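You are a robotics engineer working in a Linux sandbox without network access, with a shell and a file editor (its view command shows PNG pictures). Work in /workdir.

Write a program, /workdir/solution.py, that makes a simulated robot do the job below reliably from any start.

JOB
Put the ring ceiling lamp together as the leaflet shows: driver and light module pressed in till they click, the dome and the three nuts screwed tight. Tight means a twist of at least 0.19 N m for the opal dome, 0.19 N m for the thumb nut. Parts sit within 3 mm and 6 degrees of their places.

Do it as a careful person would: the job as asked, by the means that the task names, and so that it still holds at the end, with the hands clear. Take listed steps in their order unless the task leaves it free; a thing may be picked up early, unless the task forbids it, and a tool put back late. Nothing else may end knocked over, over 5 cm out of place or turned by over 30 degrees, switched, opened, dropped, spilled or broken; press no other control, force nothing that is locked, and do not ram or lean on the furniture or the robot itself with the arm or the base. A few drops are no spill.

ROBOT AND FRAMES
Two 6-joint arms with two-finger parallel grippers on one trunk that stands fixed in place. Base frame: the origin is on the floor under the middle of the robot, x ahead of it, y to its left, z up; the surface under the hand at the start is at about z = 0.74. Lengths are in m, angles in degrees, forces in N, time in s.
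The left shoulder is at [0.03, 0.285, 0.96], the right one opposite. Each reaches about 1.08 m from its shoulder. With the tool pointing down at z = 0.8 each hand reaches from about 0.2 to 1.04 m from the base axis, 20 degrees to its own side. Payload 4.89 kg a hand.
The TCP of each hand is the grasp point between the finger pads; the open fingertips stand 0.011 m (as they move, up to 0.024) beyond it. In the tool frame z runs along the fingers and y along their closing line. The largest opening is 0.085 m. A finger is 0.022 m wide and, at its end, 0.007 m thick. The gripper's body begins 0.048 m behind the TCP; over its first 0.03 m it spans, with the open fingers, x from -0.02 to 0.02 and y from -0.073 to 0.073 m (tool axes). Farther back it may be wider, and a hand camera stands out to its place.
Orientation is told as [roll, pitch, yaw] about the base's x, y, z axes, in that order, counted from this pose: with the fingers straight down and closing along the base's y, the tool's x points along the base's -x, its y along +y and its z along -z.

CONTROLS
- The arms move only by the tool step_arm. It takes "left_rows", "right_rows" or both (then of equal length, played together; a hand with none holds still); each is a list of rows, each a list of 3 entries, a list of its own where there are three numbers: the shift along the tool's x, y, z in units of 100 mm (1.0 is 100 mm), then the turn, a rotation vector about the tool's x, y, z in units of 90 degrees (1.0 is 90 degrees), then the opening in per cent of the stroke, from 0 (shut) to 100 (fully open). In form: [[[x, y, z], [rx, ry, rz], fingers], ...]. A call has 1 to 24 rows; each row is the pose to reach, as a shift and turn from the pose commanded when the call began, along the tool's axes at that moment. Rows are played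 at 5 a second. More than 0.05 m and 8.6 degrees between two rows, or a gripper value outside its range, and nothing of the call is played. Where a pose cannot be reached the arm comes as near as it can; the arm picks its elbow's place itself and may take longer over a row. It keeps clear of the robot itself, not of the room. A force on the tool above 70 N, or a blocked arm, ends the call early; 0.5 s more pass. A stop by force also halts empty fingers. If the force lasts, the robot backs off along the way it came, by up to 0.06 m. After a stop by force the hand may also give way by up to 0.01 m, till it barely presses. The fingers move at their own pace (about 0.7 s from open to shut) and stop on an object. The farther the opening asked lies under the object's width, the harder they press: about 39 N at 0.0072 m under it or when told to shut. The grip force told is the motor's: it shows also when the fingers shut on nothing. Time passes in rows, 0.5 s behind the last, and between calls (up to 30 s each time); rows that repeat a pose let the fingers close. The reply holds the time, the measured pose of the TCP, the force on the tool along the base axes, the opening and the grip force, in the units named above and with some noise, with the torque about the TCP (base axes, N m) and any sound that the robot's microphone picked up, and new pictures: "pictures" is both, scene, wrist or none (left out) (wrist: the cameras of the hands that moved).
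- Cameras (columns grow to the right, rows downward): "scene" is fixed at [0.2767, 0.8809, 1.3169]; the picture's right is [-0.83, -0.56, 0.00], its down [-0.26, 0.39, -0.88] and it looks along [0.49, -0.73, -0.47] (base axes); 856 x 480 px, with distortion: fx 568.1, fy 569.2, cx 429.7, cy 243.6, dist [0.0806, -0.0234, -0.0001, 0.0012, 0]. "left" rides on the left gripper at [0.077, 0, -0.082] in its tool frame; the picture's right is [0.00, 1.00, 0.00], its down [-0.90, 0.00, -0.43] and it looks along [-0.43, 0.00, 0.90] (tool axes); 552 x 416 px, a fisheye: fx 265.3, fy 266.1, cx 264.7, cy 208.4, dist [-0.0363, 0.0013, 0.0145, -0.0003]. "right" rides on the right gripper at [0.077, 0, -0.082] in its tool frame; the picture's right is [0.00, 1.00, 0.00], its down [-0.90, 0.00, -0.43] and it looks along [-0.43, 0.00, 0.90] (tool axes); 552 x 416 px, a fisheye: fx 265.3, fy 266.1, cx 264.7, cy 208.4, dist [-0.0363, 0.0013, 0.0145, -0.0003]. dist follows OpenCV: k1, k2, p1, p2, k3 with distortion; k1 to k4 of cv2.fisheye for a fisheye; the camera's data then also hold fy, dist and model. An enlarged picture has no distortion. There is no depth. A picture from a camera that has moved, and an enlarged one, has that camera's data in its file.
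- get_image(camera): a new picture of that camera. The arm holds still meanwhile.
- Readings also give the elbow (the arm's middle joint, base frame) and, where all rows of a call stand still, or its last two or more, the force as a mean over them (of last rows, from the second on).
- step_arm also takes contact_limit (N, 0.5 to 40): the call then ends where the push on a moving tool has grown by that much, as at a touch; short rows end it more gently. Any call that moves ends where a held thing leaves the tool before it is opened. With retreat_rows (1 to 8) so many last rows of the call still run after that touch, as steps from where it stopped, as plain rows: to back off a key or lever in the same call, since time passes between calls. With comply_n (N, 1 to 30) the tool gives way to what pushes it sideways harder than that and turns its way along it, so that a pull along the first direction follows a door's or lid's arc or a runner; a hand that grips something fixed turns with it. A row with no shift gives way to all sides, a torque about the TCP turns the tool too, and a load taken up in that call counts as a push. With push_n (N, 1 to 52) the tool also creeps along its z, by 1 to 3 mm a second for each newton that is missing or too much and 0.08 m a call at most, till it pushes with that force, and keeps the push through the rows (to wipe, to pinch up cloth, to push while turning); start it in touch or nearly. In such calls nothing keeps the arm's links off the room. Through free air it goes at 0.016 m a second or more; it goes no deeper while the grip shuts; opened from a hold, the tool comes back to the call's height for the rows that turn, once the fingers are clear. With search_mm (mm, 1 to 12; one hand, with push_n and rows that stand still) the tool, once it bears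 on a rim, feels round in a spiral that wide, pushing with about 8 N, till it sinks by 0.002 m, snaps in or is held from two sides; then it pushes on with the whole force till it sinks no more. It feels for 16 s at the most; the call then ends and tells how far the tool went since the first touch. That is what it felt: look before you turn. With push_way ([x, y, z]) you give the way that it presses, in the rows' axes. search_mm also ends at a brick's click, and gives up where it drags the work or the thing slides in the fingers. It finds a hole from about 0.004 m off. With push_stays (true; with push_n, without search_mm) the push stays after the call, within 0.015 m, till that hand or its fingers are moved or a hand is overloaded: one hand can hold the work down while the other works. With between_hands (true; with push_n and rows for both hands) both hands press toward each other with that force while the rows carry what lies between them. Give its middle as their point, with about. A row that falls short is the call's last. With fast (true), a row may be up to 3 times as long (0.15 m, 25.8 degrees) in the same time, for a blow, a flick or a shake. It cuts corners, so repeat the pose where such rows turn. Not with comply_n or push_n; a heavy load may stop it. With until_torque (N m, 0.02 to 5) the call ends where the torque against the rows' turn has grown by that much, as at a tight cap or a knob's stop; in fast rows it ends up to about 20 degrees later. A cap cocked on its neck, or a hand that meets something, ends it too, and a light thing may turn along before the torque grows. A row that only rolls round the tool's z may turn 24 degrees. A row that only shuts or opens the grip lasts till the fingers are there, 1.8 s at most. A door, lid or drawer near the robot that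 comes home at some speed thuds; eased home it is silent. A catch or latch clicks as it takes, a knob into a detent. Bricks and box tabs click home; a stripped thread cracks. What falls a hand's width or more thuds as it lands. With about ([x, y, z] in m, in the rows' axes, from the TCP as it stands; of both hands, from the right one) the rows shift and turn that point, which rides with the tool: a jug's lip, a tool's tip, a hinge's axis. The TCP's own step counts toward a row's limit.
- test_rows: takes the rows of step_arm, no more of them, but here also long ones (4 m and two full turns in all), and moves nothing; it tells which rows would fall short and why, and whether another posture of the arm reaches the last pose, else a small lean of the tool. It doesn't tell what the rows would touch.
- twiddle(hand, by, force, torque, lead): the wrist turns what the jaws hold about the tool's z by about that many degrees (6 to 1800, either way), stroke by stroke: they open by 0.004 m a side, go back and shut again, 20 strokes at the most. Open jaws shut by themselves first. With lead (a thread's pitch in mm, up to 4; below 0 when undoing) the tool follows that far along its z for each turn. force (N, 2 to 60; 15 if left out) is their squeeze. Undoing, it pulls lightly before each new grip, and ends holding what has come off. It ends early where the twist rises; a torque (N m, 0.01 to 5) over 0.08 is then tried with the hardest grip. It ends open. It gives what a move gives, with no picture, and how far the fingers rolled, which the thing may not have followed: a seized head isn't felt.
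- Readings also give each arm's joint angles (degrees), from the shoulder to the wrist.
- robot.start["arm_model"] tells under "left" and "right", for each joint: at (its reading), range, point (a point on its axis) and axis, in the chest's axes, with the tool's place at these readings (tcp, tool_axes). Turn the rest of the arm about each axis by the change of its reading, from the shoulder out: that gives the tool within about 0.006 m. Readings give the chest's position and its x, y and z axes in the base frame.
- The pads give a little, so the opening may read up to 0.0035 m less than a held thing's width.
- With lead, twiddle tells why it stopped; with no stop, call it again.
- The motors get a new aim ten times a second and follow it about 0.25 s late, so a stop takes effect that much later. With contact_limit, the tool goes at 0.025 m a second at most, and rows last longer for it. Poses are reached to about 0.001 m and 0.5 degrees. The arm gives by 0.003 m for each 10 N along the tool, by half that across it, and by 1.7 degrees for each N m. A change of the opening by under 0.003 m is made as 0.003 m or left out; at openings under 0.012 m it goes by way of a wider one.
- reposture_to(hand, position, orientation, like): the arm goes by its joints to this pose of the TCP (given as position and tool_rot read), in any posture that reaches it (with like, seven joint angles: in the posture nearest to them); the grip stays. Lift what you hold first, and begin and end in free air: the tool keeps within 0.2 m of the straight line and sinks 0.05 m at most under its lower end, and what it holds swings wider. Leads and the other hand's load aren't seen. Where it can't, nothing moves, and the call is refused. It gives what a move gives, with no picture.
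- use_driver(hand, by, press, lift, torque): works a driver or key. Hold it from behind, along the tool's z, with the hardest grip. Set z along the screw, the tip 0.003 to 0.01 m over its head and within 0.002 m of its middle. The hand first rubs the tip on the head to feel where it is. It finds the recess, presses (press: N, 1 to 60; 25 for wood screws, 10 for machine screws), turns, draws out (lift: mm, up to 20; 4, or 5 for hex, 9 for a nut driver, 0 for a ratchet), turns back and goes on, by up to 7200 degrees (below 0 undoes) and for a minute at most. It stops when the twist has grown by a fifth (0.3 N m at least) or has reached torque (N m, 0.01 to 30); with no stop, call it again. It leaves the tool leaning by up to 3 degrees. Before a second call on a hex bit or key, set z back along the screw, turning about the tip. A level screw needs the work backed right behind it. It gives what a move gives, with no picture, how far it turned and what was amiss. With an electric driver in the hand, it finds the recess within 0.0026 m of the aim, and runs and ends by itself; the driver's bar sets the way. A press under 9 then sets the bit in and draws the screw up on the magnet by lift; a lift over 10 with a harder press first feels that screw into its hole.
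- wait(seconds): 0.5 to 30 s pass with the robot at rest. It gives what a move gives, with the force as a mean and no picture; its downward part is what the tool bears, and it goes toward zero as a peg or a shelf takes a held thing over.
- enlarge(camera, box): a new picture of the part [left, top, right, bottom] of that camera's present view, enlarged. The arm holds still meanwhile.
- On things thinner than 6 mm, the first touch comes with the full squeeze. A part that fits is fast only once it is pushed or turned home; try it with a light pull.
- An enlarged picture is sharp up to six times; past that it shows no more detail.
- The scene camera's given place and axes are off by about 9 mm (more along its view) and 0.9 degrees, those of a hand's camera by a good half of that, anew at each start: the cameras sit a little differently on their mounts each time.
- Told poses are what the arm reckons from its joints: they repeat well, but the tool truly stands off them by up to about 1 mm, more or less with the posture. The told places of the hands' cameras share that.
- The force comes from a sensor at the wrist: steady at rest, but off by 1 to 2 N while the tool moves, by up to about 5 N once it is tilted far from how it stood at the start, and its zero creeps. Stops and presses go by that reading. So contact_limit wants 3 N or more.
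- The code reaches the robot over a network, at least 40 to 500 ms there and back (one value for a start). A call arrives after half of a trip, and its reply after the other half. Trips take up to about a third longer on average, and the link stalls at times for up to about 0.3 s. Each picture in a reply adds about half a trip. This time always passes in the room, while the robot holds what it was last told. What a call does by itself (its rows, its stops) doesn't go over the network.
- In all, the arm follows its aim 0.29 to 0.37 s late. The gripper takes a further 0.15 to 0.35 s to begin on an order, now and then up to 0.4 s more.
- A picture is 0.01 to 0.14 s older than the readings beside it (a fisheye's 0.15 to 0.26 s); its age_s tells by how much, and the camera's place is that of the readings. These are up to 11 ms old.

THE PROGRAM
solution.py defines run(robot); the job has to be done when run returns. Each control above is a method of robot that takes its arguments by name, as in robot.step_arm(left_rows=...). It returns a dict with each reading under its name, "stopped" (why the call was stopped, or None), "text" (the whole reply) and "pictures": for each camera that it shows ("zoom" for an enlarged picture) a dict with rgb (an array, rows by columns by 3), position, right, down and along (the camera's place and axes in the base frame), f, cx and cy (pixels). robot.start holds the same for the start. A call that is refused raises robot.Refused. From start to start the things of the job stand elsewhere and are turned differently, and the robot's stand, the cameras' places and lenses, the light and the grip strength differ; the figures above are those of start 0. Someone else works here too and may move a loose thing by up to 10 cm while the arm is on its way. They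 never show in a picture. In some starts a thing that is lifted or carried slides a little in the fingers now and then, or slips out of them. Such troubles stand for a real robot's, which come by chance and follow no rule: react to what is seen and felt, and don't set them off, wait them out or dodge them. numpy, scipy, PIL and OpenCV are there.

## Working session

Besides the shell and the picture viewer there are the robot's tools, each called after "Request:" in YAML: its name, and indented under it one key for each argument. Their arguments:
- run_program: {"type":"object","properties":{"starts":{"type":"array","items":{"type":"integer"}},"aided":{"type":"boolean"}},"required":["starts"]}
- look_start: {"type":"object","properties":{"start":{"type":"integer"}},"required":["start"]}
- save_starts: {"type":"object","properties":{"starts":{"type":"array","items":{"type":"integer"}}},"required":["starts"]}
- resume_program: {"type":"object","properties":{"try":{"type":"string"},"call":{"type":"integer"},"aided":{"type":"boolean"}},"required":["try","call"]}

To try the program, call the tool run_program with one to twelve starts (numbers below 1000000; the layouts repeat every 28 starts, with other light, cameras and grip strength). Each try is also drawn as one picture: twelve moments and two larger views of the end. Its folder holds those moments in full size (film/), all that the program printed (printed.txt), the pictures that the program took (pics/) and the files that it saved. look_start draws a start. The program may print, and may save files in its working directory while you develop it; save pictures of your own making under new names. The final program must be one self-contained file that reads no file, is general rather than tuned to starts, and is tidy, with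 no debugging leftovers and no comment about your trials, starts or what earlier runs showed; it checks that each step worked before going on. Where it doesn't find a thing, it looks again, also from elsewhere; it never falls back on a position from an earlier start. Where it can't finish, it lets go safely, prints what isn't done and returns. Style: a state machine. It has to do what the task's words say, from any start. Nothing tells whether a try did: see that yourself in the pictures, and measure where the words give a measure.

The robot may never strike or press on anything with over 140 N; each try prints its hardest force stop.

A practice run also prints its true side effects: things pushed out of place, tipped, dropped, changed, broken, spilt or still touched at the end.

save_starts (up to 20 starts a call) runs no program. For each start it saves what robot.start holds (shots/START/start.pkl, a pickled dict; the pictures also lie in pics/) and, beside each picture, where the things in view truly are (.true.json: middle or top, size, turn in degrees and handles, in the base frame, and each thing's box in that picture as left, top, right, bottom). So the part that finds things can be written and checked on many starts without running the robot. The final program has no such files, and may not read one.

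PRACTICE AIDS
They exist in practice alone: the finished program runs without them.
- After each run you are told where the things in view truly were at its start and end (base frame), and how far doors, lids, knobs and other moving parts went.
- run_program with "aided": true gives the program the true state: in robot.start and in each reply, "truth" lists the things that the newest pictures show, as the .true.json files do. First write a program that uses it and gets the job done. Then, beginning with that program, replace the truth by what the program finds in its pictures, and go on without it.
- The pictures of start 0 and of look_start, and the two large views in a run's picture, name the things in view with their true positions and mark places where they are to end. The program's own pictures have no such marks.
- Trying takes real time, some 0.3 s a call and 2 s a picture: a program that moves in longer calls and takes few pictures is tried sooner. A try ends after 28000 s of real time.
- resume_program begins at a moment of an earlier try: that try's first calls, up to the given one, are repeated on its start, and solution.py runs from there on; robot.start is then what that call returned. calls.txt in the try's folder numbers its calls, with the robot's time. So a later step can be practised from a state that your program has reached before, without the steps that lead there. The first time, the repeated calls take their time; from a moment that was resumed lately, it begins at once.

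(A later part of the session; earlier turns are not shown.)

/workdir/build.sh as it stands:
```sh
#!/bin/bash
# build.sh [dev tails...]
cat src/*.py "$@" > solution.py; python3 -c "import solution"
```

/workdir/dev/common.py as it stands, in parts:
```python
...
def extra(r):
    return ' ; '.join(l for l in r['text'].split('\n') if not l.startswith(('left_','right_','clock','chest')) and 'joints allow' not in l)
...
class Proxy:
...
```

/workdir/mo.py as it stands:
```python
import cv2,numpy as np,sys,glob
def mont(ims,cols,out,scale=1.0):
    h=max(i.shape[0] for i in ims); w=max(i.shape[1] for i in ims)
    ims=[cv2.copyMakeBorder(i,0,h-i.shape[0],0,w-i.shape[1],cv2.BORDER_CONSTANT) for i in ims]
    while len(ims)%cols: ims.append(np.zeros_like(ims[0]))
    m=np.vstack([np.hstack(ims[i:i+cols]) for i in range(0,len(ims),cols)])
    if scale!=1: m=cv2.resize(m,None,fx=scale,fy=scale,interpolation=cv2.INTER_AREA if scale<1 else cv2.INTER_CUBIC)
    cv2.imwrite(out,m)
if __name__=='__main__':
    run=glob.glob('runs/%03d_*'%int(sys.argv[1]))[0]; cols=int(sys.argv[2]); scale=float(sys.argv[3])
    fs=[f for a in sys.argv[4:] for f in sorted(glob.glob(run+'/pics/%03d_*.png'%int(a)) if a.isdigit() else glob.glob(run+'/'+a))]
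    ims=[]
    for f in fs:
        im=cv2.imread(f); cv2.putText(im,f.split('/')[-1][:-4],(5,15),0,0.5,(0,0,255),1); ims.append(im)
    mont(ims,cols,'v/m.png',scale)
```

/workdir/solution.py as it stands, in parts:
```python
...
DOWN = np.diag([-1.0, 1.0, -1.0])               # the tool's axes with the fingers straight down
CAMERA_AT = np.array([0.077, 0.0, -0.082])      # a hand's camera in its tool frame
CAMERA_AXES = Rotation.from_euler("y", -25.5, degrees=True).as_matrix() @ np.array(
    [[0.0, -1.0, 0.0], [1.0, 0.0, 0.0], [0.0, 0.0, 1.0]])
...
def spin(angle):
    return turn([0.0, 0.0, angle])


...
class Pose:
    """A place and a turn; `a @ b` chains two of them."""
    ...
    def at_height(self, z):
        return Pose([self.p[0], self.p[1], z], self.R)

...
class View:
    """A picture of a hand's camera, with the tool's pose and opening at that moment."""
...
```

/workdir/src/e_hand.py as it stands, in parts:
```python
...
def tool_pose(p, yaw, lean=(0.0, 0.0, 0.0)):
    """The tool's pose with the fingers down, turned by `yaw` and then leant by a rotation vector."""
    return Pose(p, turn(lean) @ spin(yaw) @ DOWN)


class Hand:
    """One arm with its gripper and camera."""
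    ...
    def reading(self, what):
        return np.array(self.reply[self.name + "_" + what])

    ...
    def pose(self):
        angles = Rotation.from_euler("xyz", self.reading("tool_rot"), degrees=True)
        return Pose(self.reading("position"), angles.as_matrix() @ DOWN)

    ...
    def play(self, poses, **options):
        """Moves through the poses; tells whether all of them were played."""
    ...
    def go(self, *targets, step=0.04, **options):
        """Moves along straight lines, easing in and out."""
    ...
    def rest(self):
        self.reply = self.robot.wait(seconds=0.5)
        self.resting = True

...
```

View /workdir/v/m.png

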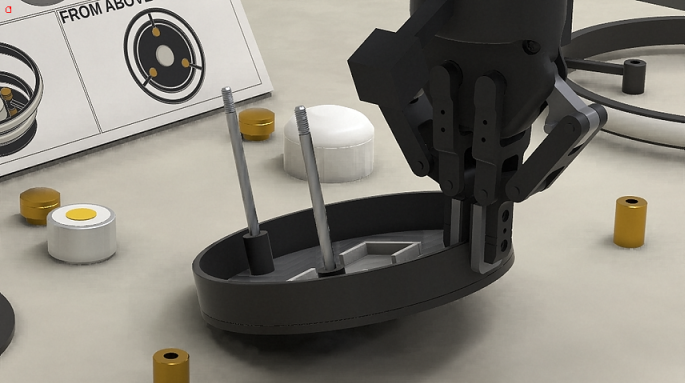

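```bash
cd /workdir
tail -3 runs/012*/calls.txt; cat > dev/e5.py <<'EOF'
def run(robot):
    robot=Proxy(robot,3)
    L=Hand(robot,'left'); L.rest(); L.aim=L.pose; L.asked=.036
    def sh(tag): print(tag,'t %.1f'%L.reply['clock'],(L.pose.p*1000).round(1),'yaw %.1f'%(Pose(R=L.pose.R@DOWN).yaw),L.reading('force').tolist(),L.reading('torque').tolist(),L.opening,L.reading('gripper_force'),extra(L.reply)[-70:] if L.reply['stopped'] or 'heard' in L.reply['text'] else '')
    L.go(tool_pose([.7428,.1462,L.pose.p[2]-.001],-60)); sh('start')
    try: L.play([L.aim@Pose(R=spin(-a)) for a in(70,140,210,210)],fast=True); sh('fast70')
    except robot.Refused as e: print(e); L.play([L.aim@Pose(R=spin(-a)) for a in np.arange(1,10)*23.3]); sh('slow')
    for w in(.024,.022,.02,.017,0):
        L.asked=w; L.play([L.aim]); sh('grip %.3f'%w)
    for k in range(16):
        L.play([L.aim@Pose(R=spin(2 if k<8 else 5))]*2,push_n=6); L.aim=L.aim.at_height(L.pose.p[2]); sh('more')
    print(L.reply.keys())
EOF
./build.sh dev/common.py dev/e5.py
```

```text
424 708.6 s enlarge
425 734.7 s twiddle
426 734.8 s enlarge
```

Request:
resume_program:
  try: "012_start3"
  call: 426
  aided: true

```text
start 3: the program ran to its end; ended at 764 s after 25 calls; force stops 0; side effects: ringlamp nut1 is still touched; picture: runs/014_start3/film.png
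truly, at the start (base frame, m): lamp canopy middle [0.677, 0.142, 0.796], turned -86.0 degrees; cover plate middle [0.847, 0.341, 0.748], turned -93.0 degrees; small light ring middle [0.595, 0.546, 0.754], turned -67.0 degrees; large light ring middle [0.717, -0.311, 0.754], turned 168.0 degrees; spacer sleeve middle [0.509, 0.385, 0.753], turned 99.0 degrees; spacer sleeve middle [0.622, -0.05, 0.753], turned -118.0 degrees; spacer sleeve middle [0.667, 0.281, 0.753], turned 61.0 degrees; lamp driver middle [0.498, 0.289, 0.75], turned 139.0 degrees; light module middle [0.843, 0.183, 0.752], turned -4.0 degrees; opal dome middle [0.833, -0.022, 0.76], turned -125.0 degrees; thumb nut middle [0.606, 0.341, 0.749], turned 164.0 degrees; thumb nut middle [0.899, 0.167, 0.749], turned -149.0 degrees; thumb nut middle [0.908, -0.033, 0.749], turned 117.0 degrees
truly, at the end (base frame, m): lamp canopy middle [0.677, 0.142, 0.796], turned -86.0 degrees; cover plate middle [0.677, 0.141, 0.776], turned -87.0 degrees; small light ring middle [0.677, 0.141, 0.786], turned 34.0 degrees; large light ring middle [0.677, 0.142, 0.834], turned 154.0 degrees; spacer sleeve middle [0.743, 0.146, 0.807], turned 104.0 degrees; spacer sleeve middle [0.64, 0.196, 0.807], turned -169.0 degrees; spacer sleeve middle [0.648, 0.083, 0.807], turned 129.0 degrees; opal dome middle [0.677, 0.142, 0.793], turned 74.0 degrees; thumb nut middle [0.743, 0.147, 0.851], turned -123.0 degrees; thumb nut middle [0.899, 0.167, 0.749], turned -149.0 degrees; thumb nut middle [0.908, -0.033, 0.749], turned 117.0 degrees; leaflet middle [1.059, 0.104, 0.873], turned -92.0 degrees

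slow t 739.5 [743.1 145.9 872.8] yaw 150.0 [0.0, 0.3, -0.4] [-0.02, -0.01, -0.01] 0.0365 0.1 
grip 0.024 t 740.8 [743.2 146.  872.6] yaw 150.0 [0.4, 0.7, -0.7] [0.02, -0.03, 0.0] 0.0249 1.6 
grip 0.022 t 742.2 [743.2 146.  872.7] yaw 150.0 [0.4, 0.7, -0.6] [0.07, -0.01, 0.01] 0.0249 19.5 
grip 0.020 t 743.1 [743.2 146.  872.7] yaw 150.0 [0.3, 0.7, -0.5] [0.04, 0.01, 0.01] 0.0249 19.7 
grip 0.017 t 744.6 [743.2 146.  872.7] yaw 150.0 [0.0, 0.9, -0.4] [-0.15, 0.07, 0.02] 0.0249 33.1 
grip 0.000 t 746.2 [743.2 146.  872.6] yaw 150.0 [0.5, 1.3, -0.4] [-0.1, 0.05, 0.05] 0.0249 42.7 
more t 747.3 [743.3 145.9 872.6] yaw 148.4 [-2.1, 0.9, 8.8] [-0.06, 0.08, 0.17] 0.0249 42.0 
more t 748.4 [743.4 145.9 872.4] yaw 146.4 [0.3, -0.7, 5.7] [-0.15, -0.02, 0.14] 0.0249 42.8 
more t 749.5 [743.3 145.9 872.3] yaw 144.2 [-1.9, 1.4, 7.7] [-0.1, 0.08, 0.16] 0.0249 41.9 
more t 750.6 [743.4 145.7 872.3] yaw 142.4 [-0.7, 0.7, 5.2] [-0.06, 0.05, 0.13] 0.0249 41.4 
more t 751.8 [743.1 145.9 872.2] yaw 140.1 [0.4, -0.8, 5.2] [-0.02, -0.09, 0.12] 0.0249 41.5 
more t 752.9 [743.3 145.7 872.1] yaw 138.2 [0.7, -1.3, 5.3] [-0.02, 0.01, 0.12] 0.0243 41.6 
more t 754.0 [743.1 146.1 871.8] yaw 136.5 [-1.3, 1.1, 5.3] [-0.09, -0.04, 0.13] 0.0249 41.3 
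more t 755.1 [743.2 145.9 871.7] yaw 134.0 [0.8, -1.2, 5.0] [-0.07, -0.04, 0.15] 0.0249 40.6 
more t 756.2 [743.2 146.  871.4] yaw 129.1 [-0.5, 0.9, 5.4] [-0.09, 0.06, 0.16] 0.0249 40.4 
more t 757.4 [743.1 146.  871.2] yaw 124.4 [1.0, -2.0, 4.7] [-0.03, -0.04, 0.18] 0.0249 39.8 
more t 758.5 [743.2 145.8 871. ] yaw 119.4 [0.9, -1.9, 5.5] [-0.03, 0.08, 0.26] 0.0243 40.7 
more t 759.6 [742.8 146.3 870.7] yaw 114.5 [-0.9, 0.3, 5.6] [-0.03, -0.01, 0.34] 0.0249 40.9 
more t 760.7 [743.  145.8 870.4] yaw 109.5 [-2.1, 0.7, 5.8] [-0.02, -0.01, 0.28] 0.0249 41.9 
more t 761.8 [743.  145.6 870.1] yaw 104.6 [-1.1, 0.2, 5.4] [-0.1, 0.01, 0.24] 0.0249 42.4 
more t 763.0 [742.9 145.9 869.9] yaw 99.3 [-0.4, 0.7, 5.6] [-0.02, 0.01, 0.17] 0.0249 42.8 
more t 764.1 [742.8 145.5 869.8] yaw 94.4 [-1.0, 0.4, 5.2] [-0.05, 0.01, 0.14] 0.0249 42.0 
dict_keys(['stopped', 'text', 'clock', 'left_position', 'left_tool_rot', 'left_force', 'left_torque', 'left_opening', 'left_gripper_force', 'left_joint angles', 'left_elbow', 'right_position', 'right_tool_rot', 'right_force', 'right_torque', 'right_opening', 'right_gripper_force', 'right_joint angles', 'right_elbow', "left joints allow a turn about the tool's z of", 'chest position', 'chest axes', 'truth', 'pictures'])
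```

```bash
cd /workdir; cat runs/014*/printed.txt | cut -c1-300 | head -9
```

```text
start t 736.9 [743.3 146.  872.6] yaw -59.7 [-0.7, 0.4, -0.4] [-0.06, -0.09, 0.0] 0.0365 0.2 
row 1 steps farther than a row can; nothing moved
slow t 739.5 [743.1 145.9 872.8] yaw 150.0 [0.0, 0.3, -0.4] [-0.02, -0.01, -0.01] 0.0365 0.1 
grip 0.024 t 740.8 [743.2 146.  872.6] yaw 150.0 [0.4, 0.7, -0.7] [0.02, -0.03, 0.0] 0.0249 1.6 
grip 0.022 t 742.2 [743.2 146.  872.7] yaw 150.0 [0.4, 0.7, -0.6] [0.07, -0.01, 0.01] 0.0249 19.5 
grip 0.020 t 743.1 [743.2 146.  872.7] yaw 150.0 [0.3, 0.7, -0.5] [0.04, 0.01, 0.01] 0.0249 19.7 
grip 0.017 t 744.6 [743.2 146.  872.7] yaw 150.0 [0.0, 0.9, -0.4] [-0.15, 0.07, 0.02] 0.0249 33.1 
grip 0.000 t 746.2 [743.2 146.  872.6] yaw 150.0 [0.5, 1.3, -0.4] [-0.1, 0.05, 0.05] 0.0249 42.7 
more t 747.3 [743.3 145.9 872.6] yaw 148.4 [-2.1, 0.9, 8.8] [-0.06, 0.08, 0.17] 0.0249 42.0 
```

```bash
cd /workdir
python3 - <<'EOF'
import cv2,numpy as np
from mo import mont
mont([cv2.imread('shots/%d/pics/000_%s.png'%(s,c)) for s in (0,1,4,5,7,9) for c in('left','right')],4,'v/m.png',.75)
EOF
```

```text
(no output)
```

View /workdir/v/m.png

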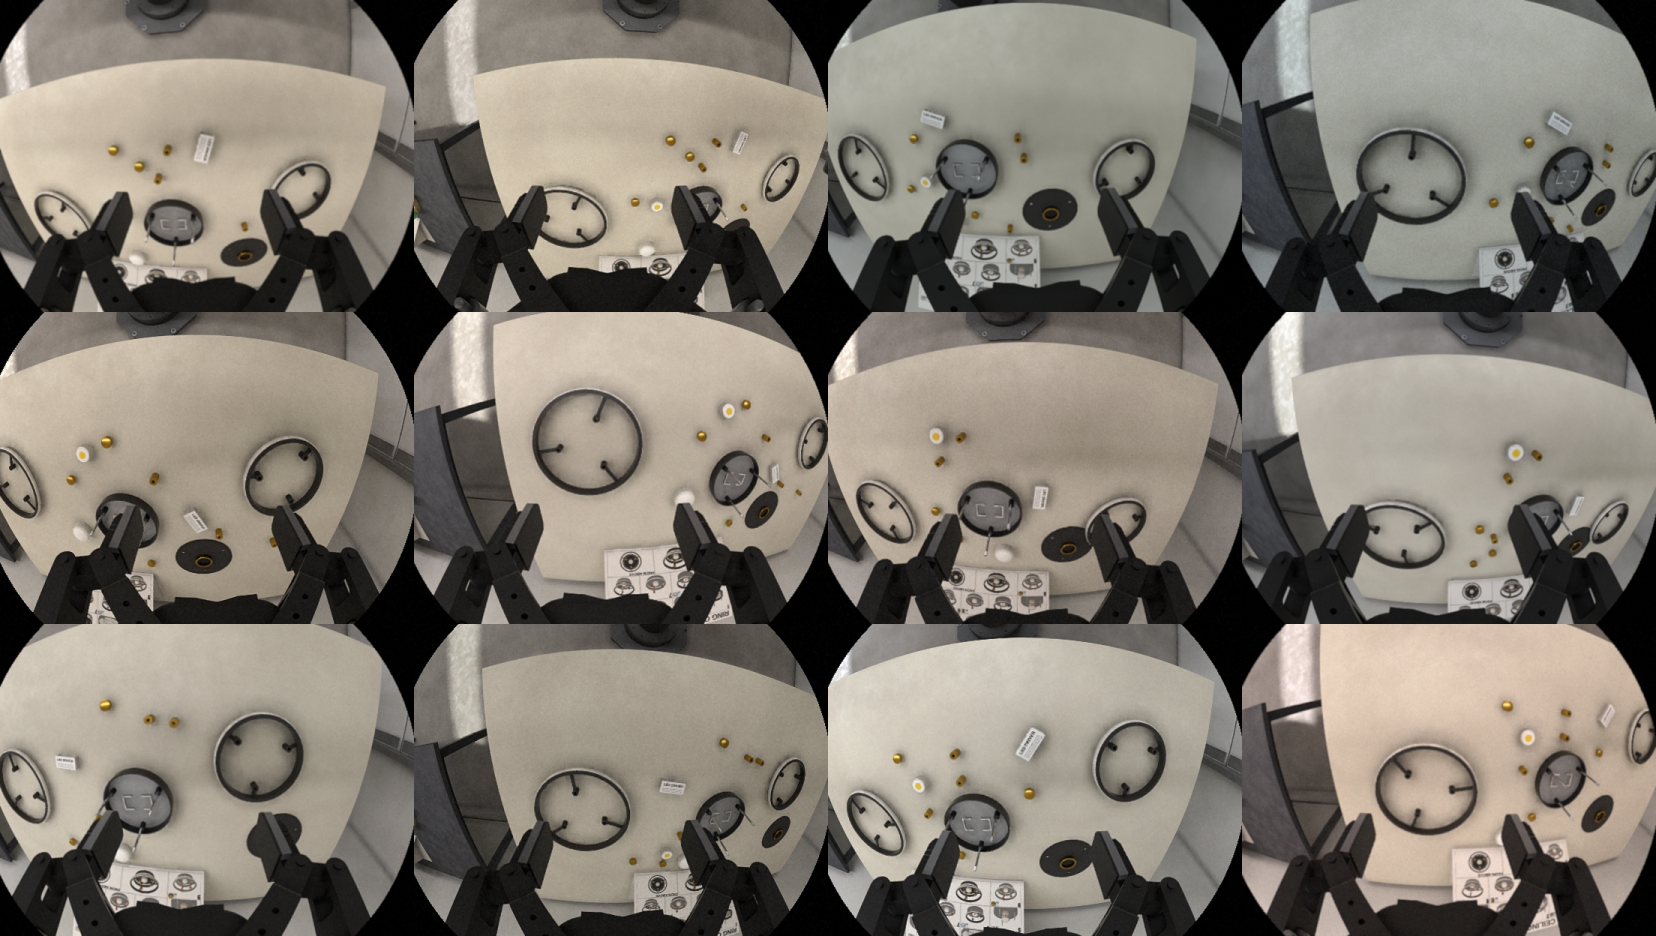

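```bash
cd /workdir && ./build.sh && cat > t.py <<'EOF'
from solution import *
import pickle,json
from mo import mont
ims=[]
for s,c in((0,'left'),(1,'right'),(5,'left'),(9,'right'),(7,'right'),(4,'right')):
    st=pickle.load(open('shots/%d/start.pkl'%s,'rb'))
    v=View(st['pictures'][c],st[c+'_position'],.085,Pose(CAMERA_AT,CAMERA_AXES))
    logs=np.log(cv2.GaussianBlur(v.rgb,(0,0),1.0)+8)
    hue=logs[...,:2].mean(2)-logs[...,2]; g=logs.mean(2)
    m=np.median(hue[80:250,130:420]); mg=np.median(g[80:250,130:420])
    print(s,c,m,np.std(hue[100:120,250:300]),mg)
    ims.append(np.clip(np.dstack([128+(hue-m)*900]*3),0,255).astype(np.uint8))
    ims.append(np.clip(np.dstack([128+(g-mg)*250]*3),0,255).astype(np.uint8))
mont(ims,4,'v/m.png',.75)
EOF
python3 t.py
```

```text
0 left 0.14423037 0.003521117 5.1856346
1 right 0.039830685 0.0044974275 5.0560293
5 left 0.13432527 0.004711544 5.0579176
9 right 0.15539932 0.0033817892 5.250242
7 right 0.12378311 0.0047983155 5.054884
4 right 0.12760985 0.024867913 5.1598873
```

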